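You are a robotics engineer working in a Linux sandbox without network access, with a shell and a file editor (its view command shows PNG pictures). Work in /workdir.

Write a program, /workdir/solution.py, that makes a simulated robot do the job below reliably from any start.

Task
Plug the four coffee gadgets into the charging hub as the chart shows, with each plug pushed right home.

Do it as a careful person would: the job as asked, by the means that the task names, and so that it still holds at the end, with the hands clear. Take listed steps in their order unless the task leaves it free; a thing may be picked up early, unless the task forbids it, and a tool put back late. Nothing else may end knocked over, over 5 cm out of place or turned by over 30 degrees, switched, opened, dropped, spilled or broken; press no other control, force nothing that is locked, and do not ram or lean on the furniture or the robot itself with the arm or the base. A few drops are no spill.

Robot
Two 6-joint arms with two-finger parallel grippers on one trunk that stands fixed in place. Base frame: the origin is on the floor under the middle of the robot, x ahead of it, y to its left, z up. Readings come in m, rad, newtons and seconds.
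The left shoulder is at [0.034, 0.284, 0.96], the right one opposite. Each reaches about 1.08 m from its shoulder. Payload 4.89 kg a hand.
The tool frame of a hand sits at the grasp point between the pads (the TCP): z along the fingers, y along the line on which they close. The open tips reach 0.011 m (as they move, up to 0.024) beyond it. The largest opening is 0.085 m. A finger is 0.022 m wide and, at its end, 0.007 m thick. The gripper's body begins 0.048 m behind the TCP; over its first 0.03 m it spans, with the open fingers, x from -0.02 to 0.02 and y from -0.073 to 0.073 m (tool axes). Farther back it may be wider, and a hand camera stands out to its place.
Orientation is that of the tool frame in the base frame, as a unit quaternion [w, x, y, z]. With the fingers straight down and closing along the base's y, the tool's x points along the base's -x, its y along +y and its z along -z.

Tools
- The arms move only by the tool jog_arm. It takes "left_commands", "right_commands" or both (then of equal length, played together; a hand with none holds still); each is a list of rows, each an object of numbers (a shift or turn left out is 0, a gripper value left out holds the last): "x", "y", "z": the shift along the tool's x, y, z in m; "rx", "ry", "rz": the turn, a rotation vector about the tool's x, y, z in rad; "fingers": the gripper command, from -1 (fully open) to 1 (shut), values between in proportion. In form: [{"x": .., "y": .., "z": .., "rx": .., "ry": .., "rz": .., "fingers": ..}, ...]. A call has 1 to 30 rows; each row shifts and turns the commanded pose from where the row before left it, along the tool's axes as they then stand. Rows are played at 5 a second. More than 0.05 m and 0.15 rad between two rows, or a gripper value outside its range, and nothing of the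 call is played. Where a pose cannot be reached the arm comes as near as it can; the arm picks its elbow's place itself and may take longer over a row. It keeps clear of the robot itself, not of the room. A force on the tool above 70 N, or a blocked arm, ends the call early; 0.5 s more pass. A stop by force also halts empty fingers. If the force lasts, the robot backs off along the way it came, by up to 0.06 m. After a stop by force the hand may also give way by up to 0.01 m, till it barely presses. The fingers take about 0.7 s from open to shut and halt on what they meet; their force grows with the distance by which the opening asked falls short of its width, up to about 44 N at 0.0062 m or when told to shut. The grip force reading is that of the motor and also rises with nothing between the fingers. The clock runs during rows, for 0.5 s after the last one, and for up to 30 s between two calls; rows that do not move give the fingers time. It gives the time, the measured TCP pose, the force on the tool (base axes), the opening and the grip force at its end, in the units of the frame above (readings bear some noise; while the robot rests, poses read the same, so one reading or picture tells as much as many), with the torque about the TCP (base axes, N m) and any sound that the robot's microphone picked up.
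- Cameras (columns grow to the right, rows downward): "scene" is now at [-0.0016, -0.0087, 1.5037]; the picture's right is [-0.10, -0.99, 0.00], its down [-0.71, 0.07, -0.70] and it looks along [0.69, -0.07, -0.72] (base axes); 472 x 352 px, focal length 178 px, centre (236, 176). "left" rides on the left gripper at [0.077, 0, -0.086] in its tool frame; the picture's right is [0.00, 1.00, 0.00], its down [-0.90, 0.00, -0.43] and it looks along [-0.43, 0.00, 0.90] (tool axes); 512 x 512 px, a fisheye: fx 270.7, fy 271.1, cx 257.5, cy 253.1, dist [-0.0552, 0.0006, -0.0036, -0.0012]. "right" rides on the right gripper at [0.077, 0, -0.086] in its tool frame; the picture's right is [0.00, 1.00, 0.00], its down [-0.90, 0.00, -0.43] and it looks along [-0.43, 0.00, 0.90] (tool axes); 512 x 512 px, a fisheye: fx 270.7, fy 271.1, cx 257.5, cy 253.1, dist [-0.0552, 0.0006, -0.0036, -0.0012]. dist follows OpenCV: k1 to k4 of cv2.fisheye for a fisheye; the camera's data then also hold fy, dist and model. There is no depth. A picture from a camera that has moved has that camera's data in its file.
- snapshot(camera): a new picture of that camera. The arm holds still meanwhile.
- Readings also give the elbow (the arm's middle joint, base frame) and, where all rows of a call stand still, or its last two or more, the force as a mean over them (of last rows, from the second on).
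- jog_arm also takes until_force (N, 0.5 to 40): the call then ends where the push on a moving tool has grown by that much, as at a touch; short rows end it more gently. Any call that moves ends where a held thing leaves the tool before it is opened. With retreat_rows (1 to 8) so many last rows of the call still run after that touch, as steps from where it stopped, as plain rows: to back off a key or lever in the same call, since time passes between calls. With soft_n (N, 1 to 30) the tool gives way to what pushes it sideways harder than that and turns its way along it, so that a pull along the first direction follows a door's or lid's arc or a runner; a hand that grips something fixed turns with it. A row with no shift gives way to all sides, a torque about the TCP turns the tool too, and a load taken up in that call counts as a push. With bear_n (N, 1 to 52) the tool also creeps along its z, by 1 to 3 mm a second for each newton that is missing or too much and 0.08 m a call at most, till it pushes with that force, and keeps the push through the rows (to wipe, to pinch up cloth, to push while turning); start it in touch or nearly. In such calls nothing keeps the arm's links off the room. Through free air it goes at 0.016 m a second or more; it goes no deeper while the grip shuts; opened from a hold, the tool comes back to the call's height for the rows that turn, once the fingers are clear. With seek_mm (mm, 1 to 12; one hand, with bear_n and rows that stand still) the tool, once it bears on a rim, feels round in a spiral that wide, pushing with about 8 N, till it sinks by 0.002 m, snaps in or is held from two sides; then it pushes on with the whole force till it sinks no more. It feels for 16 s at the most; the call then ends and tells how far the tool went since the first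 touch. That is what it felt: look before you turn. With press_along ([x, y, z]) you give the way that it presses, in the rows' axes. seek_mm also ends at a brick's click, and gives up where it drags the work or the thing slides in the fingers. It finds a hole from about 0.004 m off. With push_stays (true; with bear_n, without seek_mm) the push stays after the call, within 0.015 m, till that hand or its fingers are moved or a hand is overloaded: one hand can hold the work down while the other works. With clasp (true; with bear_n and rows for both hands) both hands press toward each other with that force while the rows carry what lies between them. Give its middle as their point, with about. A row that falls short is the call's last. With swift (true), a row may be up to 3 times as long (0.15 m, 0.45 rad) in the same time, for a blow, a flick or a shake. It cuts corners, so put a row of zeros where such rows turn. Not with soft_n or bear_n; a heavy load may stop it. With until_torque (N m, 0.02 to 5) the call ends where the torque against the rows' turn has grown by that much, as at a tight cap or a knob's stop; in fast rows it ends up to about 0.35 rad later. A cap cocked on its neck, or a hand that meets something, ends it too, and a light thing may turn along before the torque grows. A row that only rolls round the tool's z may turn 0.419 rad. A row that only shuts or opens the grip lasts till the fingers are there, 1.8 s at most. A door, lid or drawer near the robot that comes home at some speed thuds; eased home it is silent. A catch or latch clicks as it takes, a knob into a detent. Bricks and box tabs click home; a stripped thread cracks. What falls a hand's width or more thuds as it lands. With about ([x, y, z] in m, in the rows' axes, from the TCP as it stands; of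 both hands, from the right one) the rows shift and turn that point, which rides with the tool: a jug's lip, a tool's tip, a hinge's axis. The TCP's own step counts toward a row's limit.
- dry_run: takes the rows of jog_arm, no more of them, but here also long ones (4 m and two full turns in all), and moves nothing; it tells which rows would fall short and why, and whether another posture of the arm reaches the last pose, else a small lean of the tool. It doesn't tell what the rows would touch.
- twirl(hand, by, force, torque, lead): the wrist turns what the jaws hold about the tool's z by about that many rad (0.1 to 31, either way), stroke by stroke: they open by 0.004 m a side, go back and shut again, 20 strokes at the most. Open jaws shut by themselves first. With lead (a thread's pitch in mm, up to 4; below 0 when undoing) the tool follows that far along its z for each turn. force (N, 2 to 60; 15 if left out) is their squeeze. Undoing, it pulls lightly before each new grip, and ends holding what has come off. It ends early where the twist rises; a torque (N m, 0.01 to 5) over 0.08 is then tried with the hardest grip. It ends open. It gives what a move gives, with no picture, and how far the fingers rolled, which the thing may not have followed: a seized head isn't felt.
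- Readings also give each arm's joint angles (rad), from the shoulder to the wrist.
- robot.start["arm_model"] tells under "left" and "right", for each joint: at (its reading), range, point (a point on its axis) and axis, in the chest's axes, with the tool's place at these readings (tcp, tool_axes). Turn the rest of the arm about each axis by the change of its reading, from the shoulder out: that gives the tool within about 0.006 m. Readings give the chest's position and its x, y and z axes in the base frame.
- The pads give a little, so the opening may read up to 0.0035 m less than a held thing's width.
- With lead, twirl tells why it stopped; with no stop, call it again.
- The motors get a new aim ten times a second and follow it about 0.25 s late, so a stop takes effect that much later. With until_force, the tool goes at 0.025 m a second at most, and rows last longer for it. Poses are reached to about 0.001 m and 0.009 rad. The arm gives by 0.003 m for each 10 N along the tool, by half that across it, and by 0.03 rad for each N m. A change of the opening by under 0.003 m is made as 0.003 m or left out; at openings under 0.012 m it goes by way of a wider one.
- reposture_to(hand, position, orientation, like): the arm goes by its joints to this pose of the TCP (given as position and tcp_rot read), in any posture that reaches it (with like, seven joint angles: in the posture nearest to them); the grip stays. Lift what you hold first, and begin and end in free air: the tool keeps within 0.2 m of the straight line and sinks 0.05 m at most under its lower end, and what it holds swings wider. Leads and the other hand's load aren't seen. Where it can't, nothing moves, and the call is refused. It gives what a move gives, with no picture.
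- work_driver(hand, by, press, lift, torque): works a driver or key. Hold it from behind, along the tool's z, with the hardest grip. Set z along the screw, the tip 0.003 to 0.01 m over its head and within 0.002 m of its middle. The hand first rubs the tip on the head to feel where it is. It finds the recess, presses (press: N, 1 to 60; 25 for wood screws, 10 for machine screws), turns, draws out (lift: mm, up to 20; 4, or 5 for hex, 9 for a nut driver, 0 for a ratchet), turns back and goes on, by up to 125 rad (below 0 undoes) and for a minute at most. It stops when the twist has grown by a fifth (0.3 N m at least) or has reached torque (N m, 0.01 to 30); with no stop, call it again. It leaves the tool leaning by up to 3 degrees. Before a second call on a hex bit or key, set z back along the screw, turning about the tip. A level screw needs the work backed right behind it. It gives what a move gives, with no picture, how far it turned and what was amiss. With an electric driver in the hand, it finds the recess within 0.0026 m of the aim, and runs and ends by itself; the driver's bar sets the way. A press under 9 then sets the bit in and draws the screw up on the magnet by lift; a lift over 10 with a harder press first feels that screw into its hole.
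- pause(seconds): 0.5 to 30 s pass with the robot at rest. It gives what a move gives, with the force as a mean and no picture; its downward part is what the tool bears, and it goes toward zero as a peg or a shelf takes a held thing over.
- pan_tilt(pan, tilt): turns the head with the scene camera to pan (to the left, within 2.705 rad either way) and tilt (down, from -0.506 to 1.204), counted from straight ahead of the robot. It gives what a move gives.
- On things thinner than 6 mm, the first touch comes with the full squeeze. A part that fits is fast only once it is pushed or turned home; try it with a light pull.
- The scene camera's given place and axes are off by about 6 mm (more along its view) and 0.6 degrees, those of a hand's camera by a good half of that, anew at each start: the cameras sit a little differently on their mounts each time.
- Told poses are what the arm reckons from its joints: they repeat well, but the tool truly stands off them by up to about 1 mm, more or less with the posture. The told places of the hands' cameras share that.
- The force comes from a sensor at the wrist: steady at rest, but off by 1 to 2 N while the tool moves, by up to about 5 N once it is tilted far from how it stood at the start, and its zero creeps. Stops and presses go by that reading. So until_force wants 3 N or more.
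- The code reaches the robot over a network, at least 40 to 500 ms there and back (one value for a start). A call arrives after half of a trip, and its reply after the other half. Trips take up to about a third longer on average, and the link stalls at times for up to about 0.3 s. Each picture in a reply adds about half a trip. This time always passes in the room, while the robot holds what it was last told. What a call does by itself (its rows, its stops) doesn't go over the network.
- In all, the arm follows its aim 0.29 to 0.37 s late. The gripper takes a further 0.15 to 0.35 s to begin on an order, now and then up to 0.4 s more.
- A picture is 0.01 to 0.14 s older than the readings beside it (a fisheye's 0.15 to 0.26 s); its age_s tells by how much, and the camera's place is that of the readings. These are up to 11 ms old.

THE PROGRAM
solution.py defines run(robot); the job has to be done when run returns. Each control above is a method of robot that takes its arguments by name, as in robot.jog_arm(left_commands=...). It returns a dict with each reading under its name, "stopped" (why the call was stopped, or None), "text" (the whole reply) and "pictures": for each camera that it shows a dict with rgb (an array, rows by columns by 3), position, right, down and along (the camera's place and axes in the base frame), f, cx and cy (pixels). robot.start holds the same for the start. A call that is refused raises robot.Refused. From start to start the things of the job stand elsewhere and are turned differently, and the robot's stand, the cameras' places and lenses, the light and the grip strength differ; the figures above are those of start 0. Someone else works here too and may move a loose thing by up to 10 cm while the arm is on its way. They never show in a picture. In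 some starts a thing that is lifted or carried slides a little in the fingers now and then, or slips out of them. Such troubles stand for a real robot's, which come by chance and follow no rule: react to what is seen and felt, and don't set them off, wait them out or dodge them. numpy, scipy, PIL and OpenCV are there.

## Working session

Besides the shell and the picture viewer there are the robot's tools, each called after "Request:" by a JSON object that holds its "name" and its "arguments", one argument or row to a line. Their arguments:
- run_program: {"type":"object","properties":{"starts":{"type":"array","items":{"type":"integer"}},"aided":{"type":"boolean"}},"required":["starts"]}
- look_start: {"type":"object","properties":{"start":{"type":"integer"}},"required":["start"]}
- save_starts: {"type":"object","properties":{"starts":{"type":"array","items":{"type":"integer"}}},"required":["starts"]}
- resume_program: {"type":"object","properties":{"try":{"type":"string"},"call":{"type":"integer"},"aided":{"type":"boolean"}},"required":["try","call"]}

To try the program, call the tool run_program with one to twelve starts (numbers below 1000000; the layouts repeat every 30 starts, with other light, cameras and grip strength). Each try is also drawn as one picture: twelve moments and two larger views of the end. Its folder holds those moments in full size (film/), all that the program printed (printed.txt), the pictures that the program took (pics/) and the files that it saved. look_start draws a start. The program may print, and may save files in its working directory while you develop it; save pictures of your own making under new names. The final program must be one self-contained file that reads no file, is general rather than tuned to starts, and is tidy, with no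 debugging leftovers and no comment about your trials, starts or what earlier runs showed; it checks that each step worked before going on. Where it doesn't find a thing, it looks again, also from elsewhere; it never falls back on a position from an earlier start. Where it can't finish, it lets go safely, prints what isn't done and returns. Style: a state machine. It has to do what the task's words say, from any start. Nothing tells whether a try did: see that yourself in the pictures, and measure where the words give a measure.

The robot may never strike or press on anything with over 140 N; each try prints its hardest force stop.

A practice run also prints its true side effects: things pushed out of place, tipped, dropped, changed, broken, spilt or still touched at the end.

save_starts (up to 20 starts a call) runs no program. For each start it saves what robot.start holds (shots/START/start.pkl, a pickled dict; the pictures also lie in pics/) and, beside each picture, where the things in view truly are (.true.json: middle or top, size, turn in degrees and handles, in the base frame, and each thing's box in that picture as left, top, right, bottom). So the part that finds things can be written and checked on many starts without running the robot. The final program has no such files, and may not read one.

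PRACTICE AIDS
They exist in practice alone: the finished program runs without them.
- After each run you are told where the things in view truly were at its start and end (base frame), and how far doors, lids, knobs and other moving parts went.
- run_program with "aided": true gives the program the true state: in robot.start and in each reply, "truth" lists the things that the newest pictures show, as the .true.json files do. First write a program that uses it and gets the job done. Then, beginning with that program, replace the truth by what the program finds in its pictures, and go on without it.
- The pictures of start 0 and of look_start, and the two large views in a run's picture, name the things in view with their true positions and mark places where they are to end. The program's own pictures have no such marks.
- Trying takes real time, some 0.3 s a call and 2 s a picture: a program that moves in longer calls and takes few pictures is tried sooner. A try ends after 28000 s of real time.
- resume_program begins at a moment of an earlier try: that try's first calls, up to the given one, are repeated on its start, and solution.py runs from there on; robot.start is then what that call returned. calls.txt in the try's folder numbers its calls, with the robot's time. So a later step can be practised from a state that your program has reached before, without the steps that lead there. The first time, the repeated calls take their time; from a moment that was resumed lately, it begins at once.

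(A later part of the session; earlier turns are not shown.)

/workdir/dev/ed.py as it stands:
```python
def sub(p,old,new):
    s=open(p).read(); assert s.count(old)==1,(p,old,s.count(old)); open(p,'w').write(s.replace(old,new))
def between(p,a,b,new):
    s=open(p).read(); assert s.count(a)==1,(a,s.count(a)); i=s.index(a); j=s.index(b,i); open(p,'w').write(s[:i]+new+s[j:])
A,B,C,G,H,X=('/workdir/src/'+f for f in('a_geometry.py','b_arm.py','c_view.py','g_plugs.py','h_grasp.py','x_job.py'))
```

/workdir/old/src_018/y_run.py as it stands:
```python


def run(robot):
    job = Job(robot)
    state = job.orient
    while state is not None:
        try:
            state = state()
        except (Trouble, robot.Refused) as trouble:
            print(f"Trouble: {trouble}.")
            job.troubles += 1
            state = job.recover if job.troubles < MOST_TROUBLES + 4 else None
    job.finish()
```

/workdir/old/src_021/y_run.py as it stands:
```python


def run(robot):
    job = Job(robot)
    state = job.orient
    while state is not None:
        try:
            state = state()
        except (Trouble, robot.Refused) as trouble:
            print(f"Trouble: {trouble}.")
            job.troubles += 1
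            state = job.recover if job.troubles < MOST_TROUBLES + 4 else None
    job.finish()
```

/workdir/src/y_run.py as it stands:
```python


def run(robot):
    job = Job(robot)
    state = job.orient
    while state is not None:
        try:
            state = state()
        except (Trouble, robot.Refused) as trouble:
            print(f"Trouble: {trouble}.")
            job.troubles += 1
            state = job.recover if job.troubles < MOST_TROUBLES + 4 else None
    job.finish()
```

Request:
{"name": "run_program", "arguments": {
  "starts": [173,174,175,176,177,178,179,180,181,182,183,184]
}}

```text
start 173: the program ran to its end; ended at 1141 s after 538 calls; force stops 0; side effects: none; picture: runs/025_start173/film.png
truly, at the start (base frame, m): white lead middle [0.698, 0.135, 0.742]; flat white plug middle [0.819, 0.118, 0.745], turned -117.0 degrees; round white plug middle [0.783, 0.047, 0.746], turned -117.0 degrees; blue lead middle [0.642, 0.306, 0.743]; flat blue plug middle [0.74, 0.377, 0.745], turned -74.0 degrees; round blue plug middle [0.763, 0.301, 0.746], turned -73.0 degrees; red lead middle [0.589, -0.131, 0.738]; flat red plug middle [0.71, -0.14, 0.745], turned -113.0 degrees; round red plug middle [0.678, -0.213, 0.746], turned -113.0 degrees; green lead middle [0.687, 0.233, 0.743]; flat green plug middle [0.809, 0.241, 0.745], turned -105.0 degrees; round green plug middle [0.788, 0.164, 0.746], turned -105.0 degrees; bean grinder middle [0.891, -0.229, 0.86], turned -86.0 degrees
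truly, at the end (base frame, m): white lead middle [0.749, 0.278, 0.768]; flat white plug middle [0.851, 0.166, 0.785], turned 90.0 degrees; round white plug middle [0.852, 0.445, 0.783], turned -90.0 degrees; blue lead middle [0.735, 0.189, 0.772]; flat blue plug middle [0.851, 0.122, 0.785], turned 90.0 degrees; round blue plug middle [0.852, 0.298, 0.783], turned -89.0 degrees; red lead middle [0.736, -0.002, 0.757]; flat red plug middle [0.851, 0.078, 0.785], turned -90.0 degrees; round red plug middle [0.852, -0.089, 0.783], turned -90.0 degrees; green lead middle [0.743, -0.097, 0.756]; flat green plug middle [0.851, 0.034, 0.785], turned -90.0 degrees; milk frother middle [0.923, 0.445, 0.885], turned -90.0 degrees
All eight plugs are home.
fw^l [108 lift_clear: eft hand's move was TEST z0.38 left the tool] fb^l fr^r fg rg fr [245 lay_out: ght hand's move was TEST z0.59 left the tool] [256 choose: the flat white plug is out of reach] [267 choose: the flat white plug is out of reach] ~fr fr rr rw fw fb [428 lift_clear: eft hand's move was TEST z0.53 left the tool] [439 choose: the flat blue plug is out of reach] ~rb rb fb real 2122

start 174: the program ran to its end; ended at 906 s after 411 calls; force stops 0; side effects: none; picture: runs/025_start174/film.png
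truly, at the start (base frame, m): white lead middle [0.668, -0.155, 0.743]; flat white plug middle [0.796, -0.124, 0.745], turned -92.0 degrees; round white plug middle [0.775, -0.217, 0.746], turned -102.0 degrees; blue lead middle [0.684, 0.214, 0.743]; flat blue plug middle [0.783, 0.277, 0.745], turned -75.0 degrees; round blue plug middle [0.81, 0.209, 0.746], turned -77.0 degrees; red lead middle [0.688, -0.31, 0.742]; flat red plug middle [0.81, -0.303, 0.745], turned -106.0 degrees; round red plug middle [0.788, -0.38, 0.746], turned -106.0 degrees; green lead middle [0.647, 0.062, 0.743]; flat green plug middle [0.766, 0.089, 0.746], turned -102.0 degrees; round green plug middle [0.756, 0.008, 0.746], turned -96.0 degrees; milk frother middle [0.916, 0.358, 0.885], turned -89.0 degrees; coffee scale middle [0.905, 0.203, 0.788], turned -80.0 degrees
truly, at the end (base frame, m): white lead middle [0.75, 0.237, 0.768]; flat white plug middle [0.851, 0.066, 0.785], turned -90.0 degrees; round white plug middle [0.852, 0.358, 0.783], turned 91.0 degrees; blue lead middle [0.738, 0.116, 0.758]; flat blue plug middle [0.851, 0.022, 0.785], turned 90.0 degrees; round blue plug middle [0.852, 0.208, 0.783], turned 90.0 degrees; red lead middle [0.737, -0.103, 0.757]; flat red plug middle [0.851, -0.022, 0.785], turned -90.0 degrees; round red plug middle [0.852, -0.188, 0.783], turned -90.0 degrees; green lead middle [0.746, -0.21, 0.757]; flat green plug middle [0.851, -0.066, 0.785], turned -90.0 degrees; round green plug middle [0.852, -0.361, 0.783], turned -90.0 degrees; bean grinder middle [0.923, -0.361, 0.861], turned -90.0 degrees; milk frother middle [0.923, 0.358, 0.885], turned -90.0 degrees
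All eight plugs are home.
fg^r fb [136 lay_out: eft hand's move was TEST z0.41 left the tool] fb rb fw rw fr rr fg [333 lay_out: ght hand's move was TEST z0.59 left the tool] fg rg real 1738

start 175: the program ran to its end; ended at 1258 s after 535 calls; force stops 0; side effects: none; picture: runs/025_start175/film.png
truly, at the start (base frame, m): white lead middle [0.665, -0.069, 0.742]; flat white plug middle [0.781, -0.107, 0.745], turned -127.0 degrees; round white plug middle [0.733, -0.171, 0.746], turned -127.0 degrees; blue lead middle [0.646, 0.208, 0.742]; flat blue plug middle [0.752, 0.269, 0.745], turned -79.0 degrees; round blue plug middle [0.767, 0.19, 0.746], turned -79.0 degrees; red lead middle [0.63, -0.357, 0.742]; flat red plug middle [0.75, -0.331, 0.745], turned -97.0 degrees; round red plug middle [0.74, -0.41, 0.746], turned -97.0 degrees; green lead middle [0.676, 0.022, 0.744]; flat green plug middle [0.787, 0.071, 0.745], turned -84.0 degrees; round green plug middle [0.796, -0.007, 0.746], turned -88.0 degrees; bean grinder middle [0.911, -0.431, 0.861], turned -85.0 degrees; mug warmer middle [0.901, -0.289, 0.787], turned -85.0 degrees
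truly, at the end (base frame, m): white lead middle [0.743, 0.117, 0.77]; flat white plug middle [0.851, -0.034, 0.785], turned -90.0 degrees; round white plug middle [0.852, 0.248, 0.783], turned 90.0 degrees; blue lead middle [0.753, 0.058, 0.772]; flat blue plug middle [0.851, -0.078, 0.785], turned -90.0 degrees; round blue plug middle [0.852, 0.101, 0.783], turned 90.0 degrees; red lead middle [0.736, -0.211, 0.756]; flat red plug middle [0.851, -0.122, 0.785], turned -90.0 degrees; round red plug middle [0.852, -0.284, 0.783], turned -90.0 degrees; green lead middle [0.742, -0.297, 0.757]; flat green plug middle [0.851, -0.166, 0.785], turned -90.0 degrees; round green plug middle [0.852, -0.433, 0.783], turned -90.0 degrees; bean grinder middle [0.923, -0.433, 0.861], turned -90.0 degrees
All eight plugs are home.
fw^l [109 set_aside: eft hand's move was TEST z0.59 left the tool] fr [131 lift_clear: ght hand's move was TEST z0.53 left the tool] ~fr ~fr rr fr fg rg fb rb >fw fw [394 lift_clear: eft hand's move was TEST z0.47 left the tool] rw [433 push_home: und white plug does not snap into its socket] (back 10.9) fw rw real 2255

start 176: the program ran to its end; ended at 1070 s after 525 calls; force stops 0; side effects: none; picture: runs/025_start176/film.png
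truly, at the start (base frame, m): white lead middle [0.679, 0.071, 0.742]; round white plug middle [0.782, 0.005, 0.746], turned -104.0 degrees; blue lead middle [0.654, 0.477, 0.742]; flat blue plug middle [0.774, 0.458, 0.745], turned -118.0 degrees; round blue plug middle [0.737, 0.387, 0.746], turned -118.0 degrees; red lead middle [0.677, -0.226, 0.742]; flat red plug middle [0.792, -0.183, 0.745], turned -89.0 degrees; round red plug middle [0.793, -0.263, 0.746], turned -89.0 degrees; green lead middle [0.657, 0.122, 0.744]; flat green plug middle [0.73, 0.226, 0.745], turned -56.0 degrees; round green plug middle [0.772, 0.157, 0.747], turned -58.0 degrees; bean grinder middle [0.904, -0.249, 0.861], turned -93.0 degrees
truly, at the end (base frame, m): white lead middle [0.745, 0.306, 0.759]; flat white plug middle [0.851, 0.166, 0.785], turned 90.0 degrees; round white plug middle [0.852, 0.451, 0.783], turned 90.0 degrees; blue lead middle [0.739, 0.232, 0.775]; flat blue plug middle [0.851, 0.122, 0.785], turned -90.0 degrees; round blue plug middle [0.852, 0.3, 0.783], turned 90.0 degrees; red lead middle [0.737, -0.025, 0.776]; flat red plug middle [0.851, 0.078, 0.785], turned 90.0 degrees; round red plug middle [0.852, -0.085, 0.783], turned -90.0 degrees; green lead middle [0.744, -0.112, 0.757]; flat green plug middle [0.851, 0.034, 0.785], turned -90.0 degrees; round green plug middle [0.852, -0.248, 0.783], turned -90.0 degrees; milk frother middle [0.923, 0.451, 0.885], turned -90.0 degrees; bean grinder middle [0.923, -0.248, 0.861], turned -90.0 degrees
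All eight plugs are home.
fg^r fw^l fb rb fw [222 lift_clear: eft hand's move was TEST z0.18 left the tool] fw [249 lay_out: eft hand's move was TEST z0.23 left the tool] fw rw fr [332 lay_out: ght hand's move was TEST z0.49 left the tool] ~fr fr rr fg [434 lift_clear: ght hand's move was TEST z0.39 left the tool] [445 choose: the flat green plug is out of reach] rg fg real 2060

start 177: the program ran to its end; ended at 894 s after 427 calls; force stops 0; side effects: none; picture: runs/025_start177/film.png
truly, at the start (base frame, m): white lead middle [0.677, -0.165, 0.743]; flat white plug middle [0.788, -0.13, 0.746], turned -95.0 degrees; round white plug middle [0.794, -0.212, 0.746], turned -93.0 degrees; blue lead middle [0.606, 0.249, 0.741]; flat blue plug middle [0.727, 0.257, 0.745], turned -106.0 degrees; round blue plug middle [0.706, 0.18, 0.746], turned -106.0 degrees; red lead middle [0.687, -0.417, 0.742]; flat red plug middle [0.798, -0.364, 0.745], turned -84.0 degrees; round red plug middle [0.807, -0.444, 0.746], turned -84.0 degrees; green lead middle [0.704, 0.005, 0.743]; flat green plug middle [0.823, 0.038, 0.745], turned -92.0 degrees; round green plug middle [0.817, -0.044, 0.746], turned -92.0 degrees; milk frother middle [0.911, 0.295, 0.885], turned -92.0 degrees; coffee scale middle [0.922, 0.15, 0.788], turned -90.0 degrees; bean grinder middle [0.921, -0.397, 0.861], turned -87.0 degrees; mug warmer middle [0.907, -0.247, 0.787], turned -94.0 degrees
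truly, at the end (base frame, m): white lead middle [0.749, 0.183, 0.767]; flat white plug middle [0.851, 0.016, 0.784], turned -90.0 degrees; round white plug middle [0.852, 0.295, 0.783], turned 90.0 degrees; blue lead middle [0.738, 0.086, 0.774]; flat blue plug middle [0.851, -0.028, 0.785], turned -90.0 degrees; round blue plug middle [0.852, 0.15, 0.783], turned 90.0 degrees; red lead middle [0.737, -0.157, 0.757]; flat red plug middle [0.851, -0.072, 0.785], turned -90.0 degrees; round red plug middle [0.852, -0.247, 0.783], turned -90.0 degrees; green lead middle [0.743, -0.254, 0.757]; flat green plug middle [0.851, -0.116, 0.785], turned -90.0 degrees; round green plug middle [0.852, -0.398, 0.783], turned -90.0 degrees; bean grinder middle [0.923, -0.398, 0.861], turned -90.0 degrees; milk frother middle [0.923, 0.295, 0.885], turned -90.0 degrees
All eight plugs are home.
fg^r fw^l fb rb fw [213 lift_clear: eft hand's move was TEST z0.20 left the tool] fw rw fr rr fg [350 lift_clear: ght hand's move was TEST z0.28 left the tool] fg rg real 1770

start 178: the program ran to its end; ended at 1066 s after 465 calls; force stops 0; side effects: none; picture: runs/025_start178/film.png
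truly, at the start (base frame, m): white lead middle [0.637, -0.087, 0.743]; flat white plug middle [0.722, -0.001, 0.746], turned -64.0 degrees; round white plug middle [0.761, -0.076, 0.746], turned -66.0 degrees; blue lead middle [0.635, 0.348, 0.742]; flat blue plug middle [0.755, 0.328, 0.745], turned -118.0 degrees; round blue plug middle [0.717, 0.258, 0.746], turned -118.0 degrees; red lead middle [0.597, -0.325, 0.74]; flat red plug middle [0.701, -0.261, 0.745], turned -78.0 degrees; round red plug middle [0.718, -0.339, 0.746], turned -78.0 degrees; green lead middle [0.704, 0.069, 0.742]; flat green plug middle [0.81, 0.129, 0.745], turned -79.0 degrees; round green plug middle [0.825, 0.051, 0.746], turned -79.0 degrees; coffee scale middle [0.911, 0.197, 0.788], turned -96.0 degrees
truly, at the end (base frame, m): white lead middle [0.748, 0.187, 0.771]; flat white plug middle [0.851, 0.066, 0.785], turned 90.0 degrees; round white plug middle [0.852, 0.354, 0.784], turned -90.0 degrees; blue lead middle [0.76, 0.121, 0.765]; flat blue plug middle [0.851, 0.022, 0.785], turned -90.0 degrees; round blue plug middle [0.852, 0.198, 0.783], turned 90.0 degrees; red lead middle [0.737, -0.109, 0.756]; flat red plug middle [0.851, -0.022, 0.785], turned -90.0 degrees; round red plug middle [0.852, -0.201, 0.783], turned -90.0 degrees; green lead middle [0.744, -0.203, 0.757]; flat green plug middle [0.851, -0.066, 0.785], turned -90.0 degrees; round green plug middle [0.852, -0.342, 0.783], turned -90.0 degrees; bean grinder middle [0.923, -0.342, 0.861], turned -90.0 degrees; milk frother middle [0.923, 0.354, 0.885], turned -90.0 degrees
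All eight plugs are home.
fg^r [101 lift_clear: ght hand's move was TEST z0.50 left the tool] ~fw fw^l fr rr fg ~rg rg fb rb fw [363 lift_clear: eft hand's move was TEST z0.45 left the tool] >rw rw fw real 1988

start 179: the program ran to its end; ended at 975 s after 472 calls; force stops 0; side effects: none; picture: runs/025_start179/film.png
truly, at the start (base frame, m): white lead middle [0.682, -0.155, 0.742]; flat white plug middle [0.772, -0.073, 0.745], turned -67.0 degrees; round white plug middle [0.804, -0.146, 0.746], turned -67.0 degrees; blue lead middle [0.6, 0.319, 0.74]; flat blue plug middle [0.707, 0.377, 0.745], turned -81.0 degrees; round blue plug middle [0.72, 0.299, 0.746], turned -81.0 degrees; red lead middle [0.652, -0.202, 0.743]; flat red plug middle [0.772, -0.228, 0.746], turned -122.0 degrees; round red plug middle [0.731, -0.296, 0.746], turned -121.0 degrees; green lead middle [0.674, 0.134, 0.742]; flat green plug middle [0.796, 0.141, 0.745], turned -106.0 degrees; round green plug middle [0.774, 0.064, 0.746], turned -106.0 degrees; bean grinder middle [0.908, -0.348, 0.861], turned -89.0 degrees; mug warmer middle [0.913, -0.181, 0.787], turned -81.0 degrees
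truly, at the end (base frame, m): white lead middle [0.747, 0.226, 0.769]; flat white plug middle [0.851, 0.066, 0.785], turned -90.0 degrees; round white plug middle [0.852, 0.33, 0.783], turned 90.0 degrees; blue lead middle [0.738, 0.136, 0.774]; flat blue plug middle [0.851, 0.022, 0.785], turned -90.0 degrees; round blue plug middle [0.852, 0.2, 0.783], turned 90.0 degrees; red lead middle [0.737, -0.099, 0.756]; flat red plug middle [0.851, -0.022, 0.785], turned -90.0 degrees; round red plug middle [0.852, -0.182, 0.782], turned -90.0 degrees; green lead middle [0.744, -0.205, 0.757]; flat green plug middle [0.851, -0.066, 0.785], turned -90.0 degrees; round green plug middle [0.852, -0.348, 0.783], turned -89.0 degrees; bean grinder middle [0.923, -0.348, 0.861], turned -90.0 degrees; milk frother middle [0.923, 0.33, 0.885], turned -90.0 degrees
All eight plugs are home.
fw^l fr rr fg [189 lay_out: ght hand's move was TEST z0.59 left the tool] fg ~rg rg [267 push_home: und green plug does not snap into its socket] (back 11.5) rg fb rb fw [395 lift_clear: eft hand's move was TEST z0.40 left the tool] fw rw real 1912

start 180: the program ran to its end; ended at 1078 s after 464 calls; force stops 0; side effects: none; picture: runs/025_start180/film.png
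truly, at the start (base frame, m): white lead middle [0.666, -0.045, 0.742]; flat white plug middle [0.785, -0.021, 0.745], turned -97.0 degrees; round white plug middle [0.775, -0.1, 0.746], turned -97.0 degrees; blue lead middle [0.663, 0.27, 0.744]; flat blue plug middle [0.773, 0.328, 0.745], turned -80.0 degrees; round blue plug middle [0.784, 0.247, 0.746], turned -84.0 degrees; red lead middle [0.636, -0.336, 0.742]; flat red plug middle [0.748, -0.285, 0.745], turned -85.0 degrees; round red plug middle [0.755, -0.365, 0.746], turned -85.0 degrees; green lead middle [0.697, 0.173, 0.742]; flat green plug middle [0.819, 0.172, 0.745], turned -109.0 degrees; round green plug middle [0.793, 0.097, 0.746], turned -109.0 degrees
truly, at the end (base frame, m): white lead middle [0.75, 0.236, 0.767]; flat white plug middle [0.851, 0.066, 0.784], turned -90.0 degrees; round white plug middle [0.852, 0.352, 0.783], turned 90.0 degrees; blue lead middle [0.738, 0.131, 0.774]; flat blue plug middle [0.851, 0.022, 0.785], turned -90.0 degrees; round blue plug middle [0.852, 0.193, 0.783], turned 90.0 degrees; red lead middle [0.737, -0.106, 0.757]; flat red plug middle [0.851, -0.022, 0.785], turned -90.0 degrees; round red plug middle [0.852, -0.197, 0.783], turned -90.0 degrees; green lead middle [0.743, -0.204, 0.757]; flat green plug middle [0.851, -0.066, 0.785], turned -89.0 degrees; round green plug middle [0.852, -0.342, 0.783], turned -90.0 degrees; bean grinder middle [0.923, -0.342, 0.861], turned -90.0 degrees; milk frother middle [0.923, 0.352, 0.885], turned -90.0 degrees
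All eight plugs are home.
fw^l fr rr fg [191 lift_clear: ght hand's move was TEST z0.57 left the tool] ~fg fg ~rg rg fb rb fw [366 lift_clear: eft hand's move was TEST z0.23 left the tool] fw [386 lift_clear: ; the commanded pose is now the measured one] fw rw real 1941

start 181: the program ran to its end; ended at 1162 s after 495 calls; force stops 0; side effects: none; picture: runs/025_start181/film.png
truly, at the start (base frame, m): white lead middle [0.644, 0.059, 0.744]; flat white plug middle [0.761, 0.023, 0.746], turned -127.0 degrees; round white plug middle [0.714, -0.041, 0.746], turned -126.0 degrees; blue lead middle [0.636, 0.238, 0.743]; flat blue plug middle [0.737, 0.308, 0.745], turned -74.0 degrees; round blue plug middle [0.757, 0.23, 0.747], turned -73.0 degrees; red lead middle [0.614, -0.234, 0.741]; flat red plug middle [0.736, -0.248, 0.745], turned -116.0 degrees; round red plug middle [0.701, -0.32, 0.746], turned -116.0 degrees; green lead middle [0.681, 0.121, 0.743]; flat green plug middle [0.796, 0.164, 0.745], turned -88.0 degrees; round green plug middle [0.798, 0.085, 0.746], turned -89.0 degrees; bean grinder middle [0.902, -0.351, 0.861], turned -86.0 degrees; mug warmer middle [0.9, -0.208, 0.787], turned -96.0 degrees; milk frother middle [0.914, 0.34, 0.885], turned -94.0 degrees; coffee scale middle [0.915, 0.204, 0.788], turned -87.0 degrees
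truly, at the end (base frame, m): white lead middle [0.748, 0.175, 0.767]; flat white plug middle [0.851, 0.066, 0.784], turned 90.0 degrees; round white plug middle [0.852, 0.341, 0.783], turned -90.0 degrees; blue lead middle [0.738, 0.111, 0.759]; flat blue plug middle [0.851, 0.022, 0.784], turned 90.0 degrees; round blue plug middle [0.852, 0.204, 0.783], turned 90.0 degrees; red lead middle [0.737, -0.114, 0.756]; flat red plug middle [0.851, -0.022, 0.785], turned -90.0 degrees; round red plug middle [0.852, -0.212, 0.783], turned -90.0 degrees; green lead middle [0.744, -0.205, 0.756]; flat green plug middle [0.851, -0.066, 0.785], turned -90.0 degrees; round green plug middle [0.852, -0.35, 0.783], turned -90.0 degrees; bean grinder middle [0.923, -0.35, 0.861], turned -90.0 degrees; milk frother middle [0.923, 0.341, 0.885], turned -90.0 degrees
All eight plugs are home.
fw^l fr [139 lay_out: ght hand's move was TEST z0.19 left the tool] fr rr fg [224 lay_out: ght hand's move was TEST z0.54 left the tool] fb rb fw [304 lift_clear: eft hand's move was TEST z0.57 left the tool] ~fg fg rg ~rw [396 catch: here is no room to take the round white plug] ~rw rw fw real 2118

start 182: the program ran to its end; ended at 1710 s after 727 calls; force stops 0; side effects: none; picture: runs/025_start182/film.png
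truly, at the start (base frame, m): white lead middle [0.65, 0.033, 0.742]; flat white plug middle [0.759, 0.084, 0.745], turned -83.0 degrees; round white plug middle [0.771, 0.002, 0.746], turned -83.0 degrees; blue lead middle [0.689, 0.366, 0.742]; flat blue plug middle [0.808, 0.337, 0.745], turned -123.0 degrees; round blue plug middle [0.764, 0.27, 0.746], turned -123.0 degrees; red lead middle [0.694, -0.249, 0.742]; flat red plug middle [0.815, -0.267, 0.745], turned -118.0 degrees; round red plug middle [0.778, -0.338, 0.746], turned -118.0 degrees; green lead middle [0.695, 0.083, 0.743]; flat green plug middle [0.808, 0.129, 0.745], turned -87.0 degrees; round green plug middle [0.813, 0.049, 0.746], turned -87.0 degrees; bean grinder middle [0.917, -0.293, 0.861], turned -89.0 degrees; mug warmer middle [0.889, -0.141, 0.786], turned -91.0 degrees
truly, at the end (base frame, m): white lead middle [0.806, 0.246, 0.782]; flat white plug middle [0.851, 0.117, 0.785], turned -92.0 degrees; round white plug middle [0.852, 0.396, 0.783], turned -90.0 degrees; blue lead middle [0.735, 0.181, 0.768]; flat blue plug middle [0.851, 0.072, 0.785], turned -90.0 degrees; round blue plug middle [0.852, 0.239, 0.783], turned 90.0 degrees; red lead middle [0.737, -0.054, 0.757]; flat red plug middle [0.851, 0.028, 0.785], turned -90.0 degrees; round red plug middle [0.852, -0.14, 0.783], turned -90.0 degrees; green lead middle [0.743, -0.152, 0.758]; flat green plug middle [0.851, -0.016, 0.785], turned -90.0 degrees; round green plug middle [0.852, -0.293, 0.783], turned -89.0 degrees; bean grinder middle [0.923, -0.292, 0.861], turned -90.0 degrees; milk frother middle [0.923, 0.396, 0.885], turned -90.0 degrees
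All eight plugs are home.
fg^r fw^l fb rb fw [218 lift_clear: eft hand's move was TEST z0.49 left the tool] fr [240 lift_clear: ght hand's move was TEST z0.10 left the tool] fr rr fg [321 lift_clear: ght hand's move was TEST z0.23 left the tool] fg rg >fw >rw ~fw fw ~rw [491 lay_down: the row's line, as far along as the tool got] rw (back 3.2) ~fw ~rw [548 catch: ad would be caught with the round white plug] ~fw >rw [584 catch: something is under the fingers] ~fw >rw [618 catch: ad would be caught with the round white plug] fw >rw rw real 3239

start 183: the program ran to its end; ended at 999 s after 467 calls; force stops 0; side effects: none; picture: runs/025_start183/film.png
truly, at the start (base frame, m): white lead middle [0.679, 0.003, 0.742]; flat white plug middle [0.794, 0.044, 0.745], turned -89.0 degrees; round white plug middle [0.795, -0.036, 0.746], turned -89.0 degrees; blue lead middle [0.559, 0.328, 0.725]; flat blue plug middle [0.671, 0.355, 0.746], turned -96.0 degrees; round blue plug middle [0.67, 0.264, 0.746], turned -105.0 degrees; red lead middle [0.597, -0.29, 0.74]; flat red plug middle [0.676, -0.197, 0.745], turned -59.0 degrees; round red plug middle [0.717, -0.265, 0.746], turned -59.0 degrees; green lead middle [0.643, 0.244, 0.743]; flat green plug middle [0.765, 0.251, 0.745], turned -107.0 degrees; round green plug middle [0.742, 0.174, 0.746], turned -107.0 degrees; milk frother middle [0.922, 0.45, 0.885], turned -90.0 degrees; bean grinder middle [0.896, -0.255, 0.86], turned -92.0 degrees; coffee scale middle [0.912, 0.314, 0.788], turned -85.0 degrees
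truly, at the end (base frame, m): white lead middle [0.743, 0.318, 0.77]; flat white plug middle [0.851, 0.166, 0.786], turned -90.0 degrees; round white plug middle [0.852, 0.45, 0.783], turned 90.0 degrees; blue lead middle [0.753, 0.263, 0.773]; flat blue plug middle [0.851, 0.122, 0.785], turned -91.0 degrees; round blue plug middle [0.852, 0.313, 0.784], turned 91.0 degrees; red lead middle [0.737, -0.001, 0.757]; flat red plug middle [0.851, 0.078, 0.785], turned -90.0 degrees; round red plug middle [0.852, -0.088, 0.783], turned -90.0 degrees; green lead middle [0.744, -0.112, 0.758]; flat green plug middle [0.851, 0.034, 0.785], turned -90.0 degrees; round green plug middle [0.852, -0.254, 0.783], turned -90.0 degrees; milk frother middle [0.923, 0.45, 0.885], turned -90.0 degrees; bean grinder middle [0.923, -0.254, 0.861], turned -90.0 degrees
All eight plugs are home.
fw^l fr rr fg [194 lay_out: eft hand's move was TEST z0.51 left the tool] fb rb fw [288 lift_clear: eft hand's move was TEST z0.51 left the tool] ~fg fg rg >fw fw rw real 2016

start 184: the program ran to its end; ended at 1138 s after 508 calls; force stops 0; side effects: none; picture: runs/025_start184/film.png
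truly, at the start (base frame, m): white lead middle [0.662, 0.021, 0.744]; flat white plug middle [0.774, 0.071, 0.745], turned -84.0 degrees; round white plug middle [0.78, -0.009, 0.746], turned -86.0 degrees; blue lead middle [0.585, 0.406, 0.738]; flat blue plug middle [0.705, 0.389, 0.745], turned -117.0 degrees; round blue plug middle [0.67, 0.318, 0.746], turned -117.0 degrees; red lead middle [0.573, -0.312, 0.733]; flat red plug middle [0.67, -0.24, 0.746], turned -74.0 degrees; round red plug middle [0.693, -0.315, 0.746], turned -73.0 degrees; green lead middle [0.637, 0.154, 0.742]; flat green plug middle [0.739, 0.222, 0.745], turned -75.0 degrees; round green plug middle [0.759, 0.145, 0.746], turned -75.0 degrees; bean grinder middle [0.921, -0.282, 0.861], turned -89.0 degrees
truly, at the end (base frame, m): white lead middle [0.751, 0.287, 0.768]; flat white plug middle [0.851, 0.116, 0.785], turned -90.0 degrees; round white plug middle [0.852, 0.407, 0.783], turned 90.0 degrees; blue lead middle [0.733, 0.178, 0.769]; flat blue plug middle [0.851, 0.072, 0.785], turned -90.0 degrees; round blue plug middle [0.852, 0.25, 0.783], turned 90.0 degrees; red lead middle [0.737, -0.058, 0.757]; flat red plug middle [0.851, 0.028, 0.785], turned -90.0 degrees; round red plug middle [0.852, -0.149, 0.783], turned -90.0 degrees; green lead middle [0.741, -0.147, 0.757]; flat green plug middle [0.851, -0.016, 0.785], turned -90.0 degrees; round green plug middle [0.852, -0.281, 0.783], turned -90.0 degrees; milk frother middle [0.923, 0.407, 0.885], turned -90.0 degrees; bean grinder middle [0.923, -0.281, 0.861], turned -90.0 degrees
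All eight plugs are home.
fw^l fr rr fg rg fb [253 lay_out: eft hand's move was TEST z0.33 left the tool] >fb fb [295 lift_clear: eft hand's move was TEST z0.45 left the tool] fb [324 line_up:  for the round blue plug is not where it was] (back 10.8) fb rb fw [429 lift_clear: eft hand's move was TEST z0.31 left the tool] fw rw real 2158
```

```bash
cd /workdir && python - <<'E'
exec(open('dev/ed.py').read())
sub('/workdir/src/y_run.py','def run(robot):\n','def run(robot):\n    """Steps through the states. A trouble leads to recover, unless that has itself failed too often."""\n')
E
cp -r src old/src_026; cat src/[a-y]_*.py > solution.py && python dev/lint.py solution.py && python -c "exec(open('solution.py').read())" && grep -n -i -E "pickle|open\(|truth|debug|start [0-9]|TEST" solution.py | grep -v is_open; grep -n "#" solution.py | grep -v -- "-----" | cut -c1-125 | head -50; md5sum solution.py
```

```text
unused def run
1545 lines
27:# The robot (m, rad).
28:ARM_BASE = np.array([0.06, 0.42, 0.96])     # of the left arm; the right one is opposite
29:ARM_OFFSET = 0.134                          # of the wrist, sideways from the arm's plane
30:ARM_LENGTH = 0.817                          # upper arm and forearm
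35:FINGER_REACH = 0.024                        # of nearly shut tips beyond the TCP
38:FINGER_GAP = 0.005                          # on each side of a thing before it is gripped
41:LEAN = 0.35                                 # of the fingers from upright while they hold a plug
43:# The things (m).
45:PORT_HEIGHT = 0.045                         # over the table
47:TRAY_LIP = 0.015                            # how far the tray stands out before the hub
49:TABLE_DEPTH = 0.28                          # before the hub
51:CHART_PLACE = np.array([0.285, 0.0, 0.085])  # roughly, from the hub's ports
53:BODY_HALF = 0.014                           # half the length of a plug's body
54:NOSE = 0.009                                # the metal part that goes into a socket
59:CABLE_BEND = 0.025                          # the radius with which it droops
61:TOUCHDOWN = 0.1                             # how far before a socket its cable comes down on the table
62:LAID_LENGTH = HANGING_LENGTH - 0.075        # from there to the tip of the other plug
64:AXIS_HEIGHT = 0.0057                        # of a plug that lies on the table
67:SQUARE_HOLD = {"flat": (0.0155, 0.0178), "round": (0.0095, 0.0135)}  # the fingers' opening on a plug
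69:# Where the hub is to be in the tool's frame, and the tool's yaw, lean and roll.
74:# How far a plug may be off its first guess, along and about its own axes.
78:# Where to try for a socket, to the left of and above the place at which it is seen.
81:# Where each hand sets down a lead that is in the way: its flat plug's place from the hub's ports.
84:MAP_VIEWS = (0.14, 0.42)                    # how far beside the hub each hand looks down on the table
86:HOVER_HEIGHT = 0.065                        # over a grasp, for the last look at it
88:LIFT_ZONE = 0.43                            # how far beside the hub a lead is lifted at most
89:MOST_TRIES = 14                             # of handling one plug
829:    hand: str                   # the one on its side of the hub
844:    lies: Pose = None                               # on the table, as last seen
845:    cable: list = field(default_factory=list)       # as far as it can be followed from here
846:    under: set = field(default_factory=set)         # the colours of the leads that pass over that
847:    bad_grasps: list = field(default_factory=list)  # the places at which it could not be taken
857:    hold: Pose                  # on its body or cable
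860:    held: Pose                  # the plug in the tool's frame
868:        self.hubs = {}          # as each arm reckons it
871:        self.litter = {}        # by colour, the places on the table that show it
1126:        self.hand = "right"         # the one at work; the other is parked
1128:        self.unsure = set(HANDS)    # the sides on which the gadgets have to be looked for
1130:        self.plug = None            # the one being handled
1131:        self.held = None            # its pose in the tool's frame
1132:        self.to_siding = False      # whether its lead is to be set aside
1133:        self.shift = None           # how it is being moved on the table, if it is
1134:        self.socket = None          # the one that it is lined up with
1136:    # ---- helpers
1278:    # ---- states
1e79875d6bf66f1b819d44d1ebcebb85  solution.py
```

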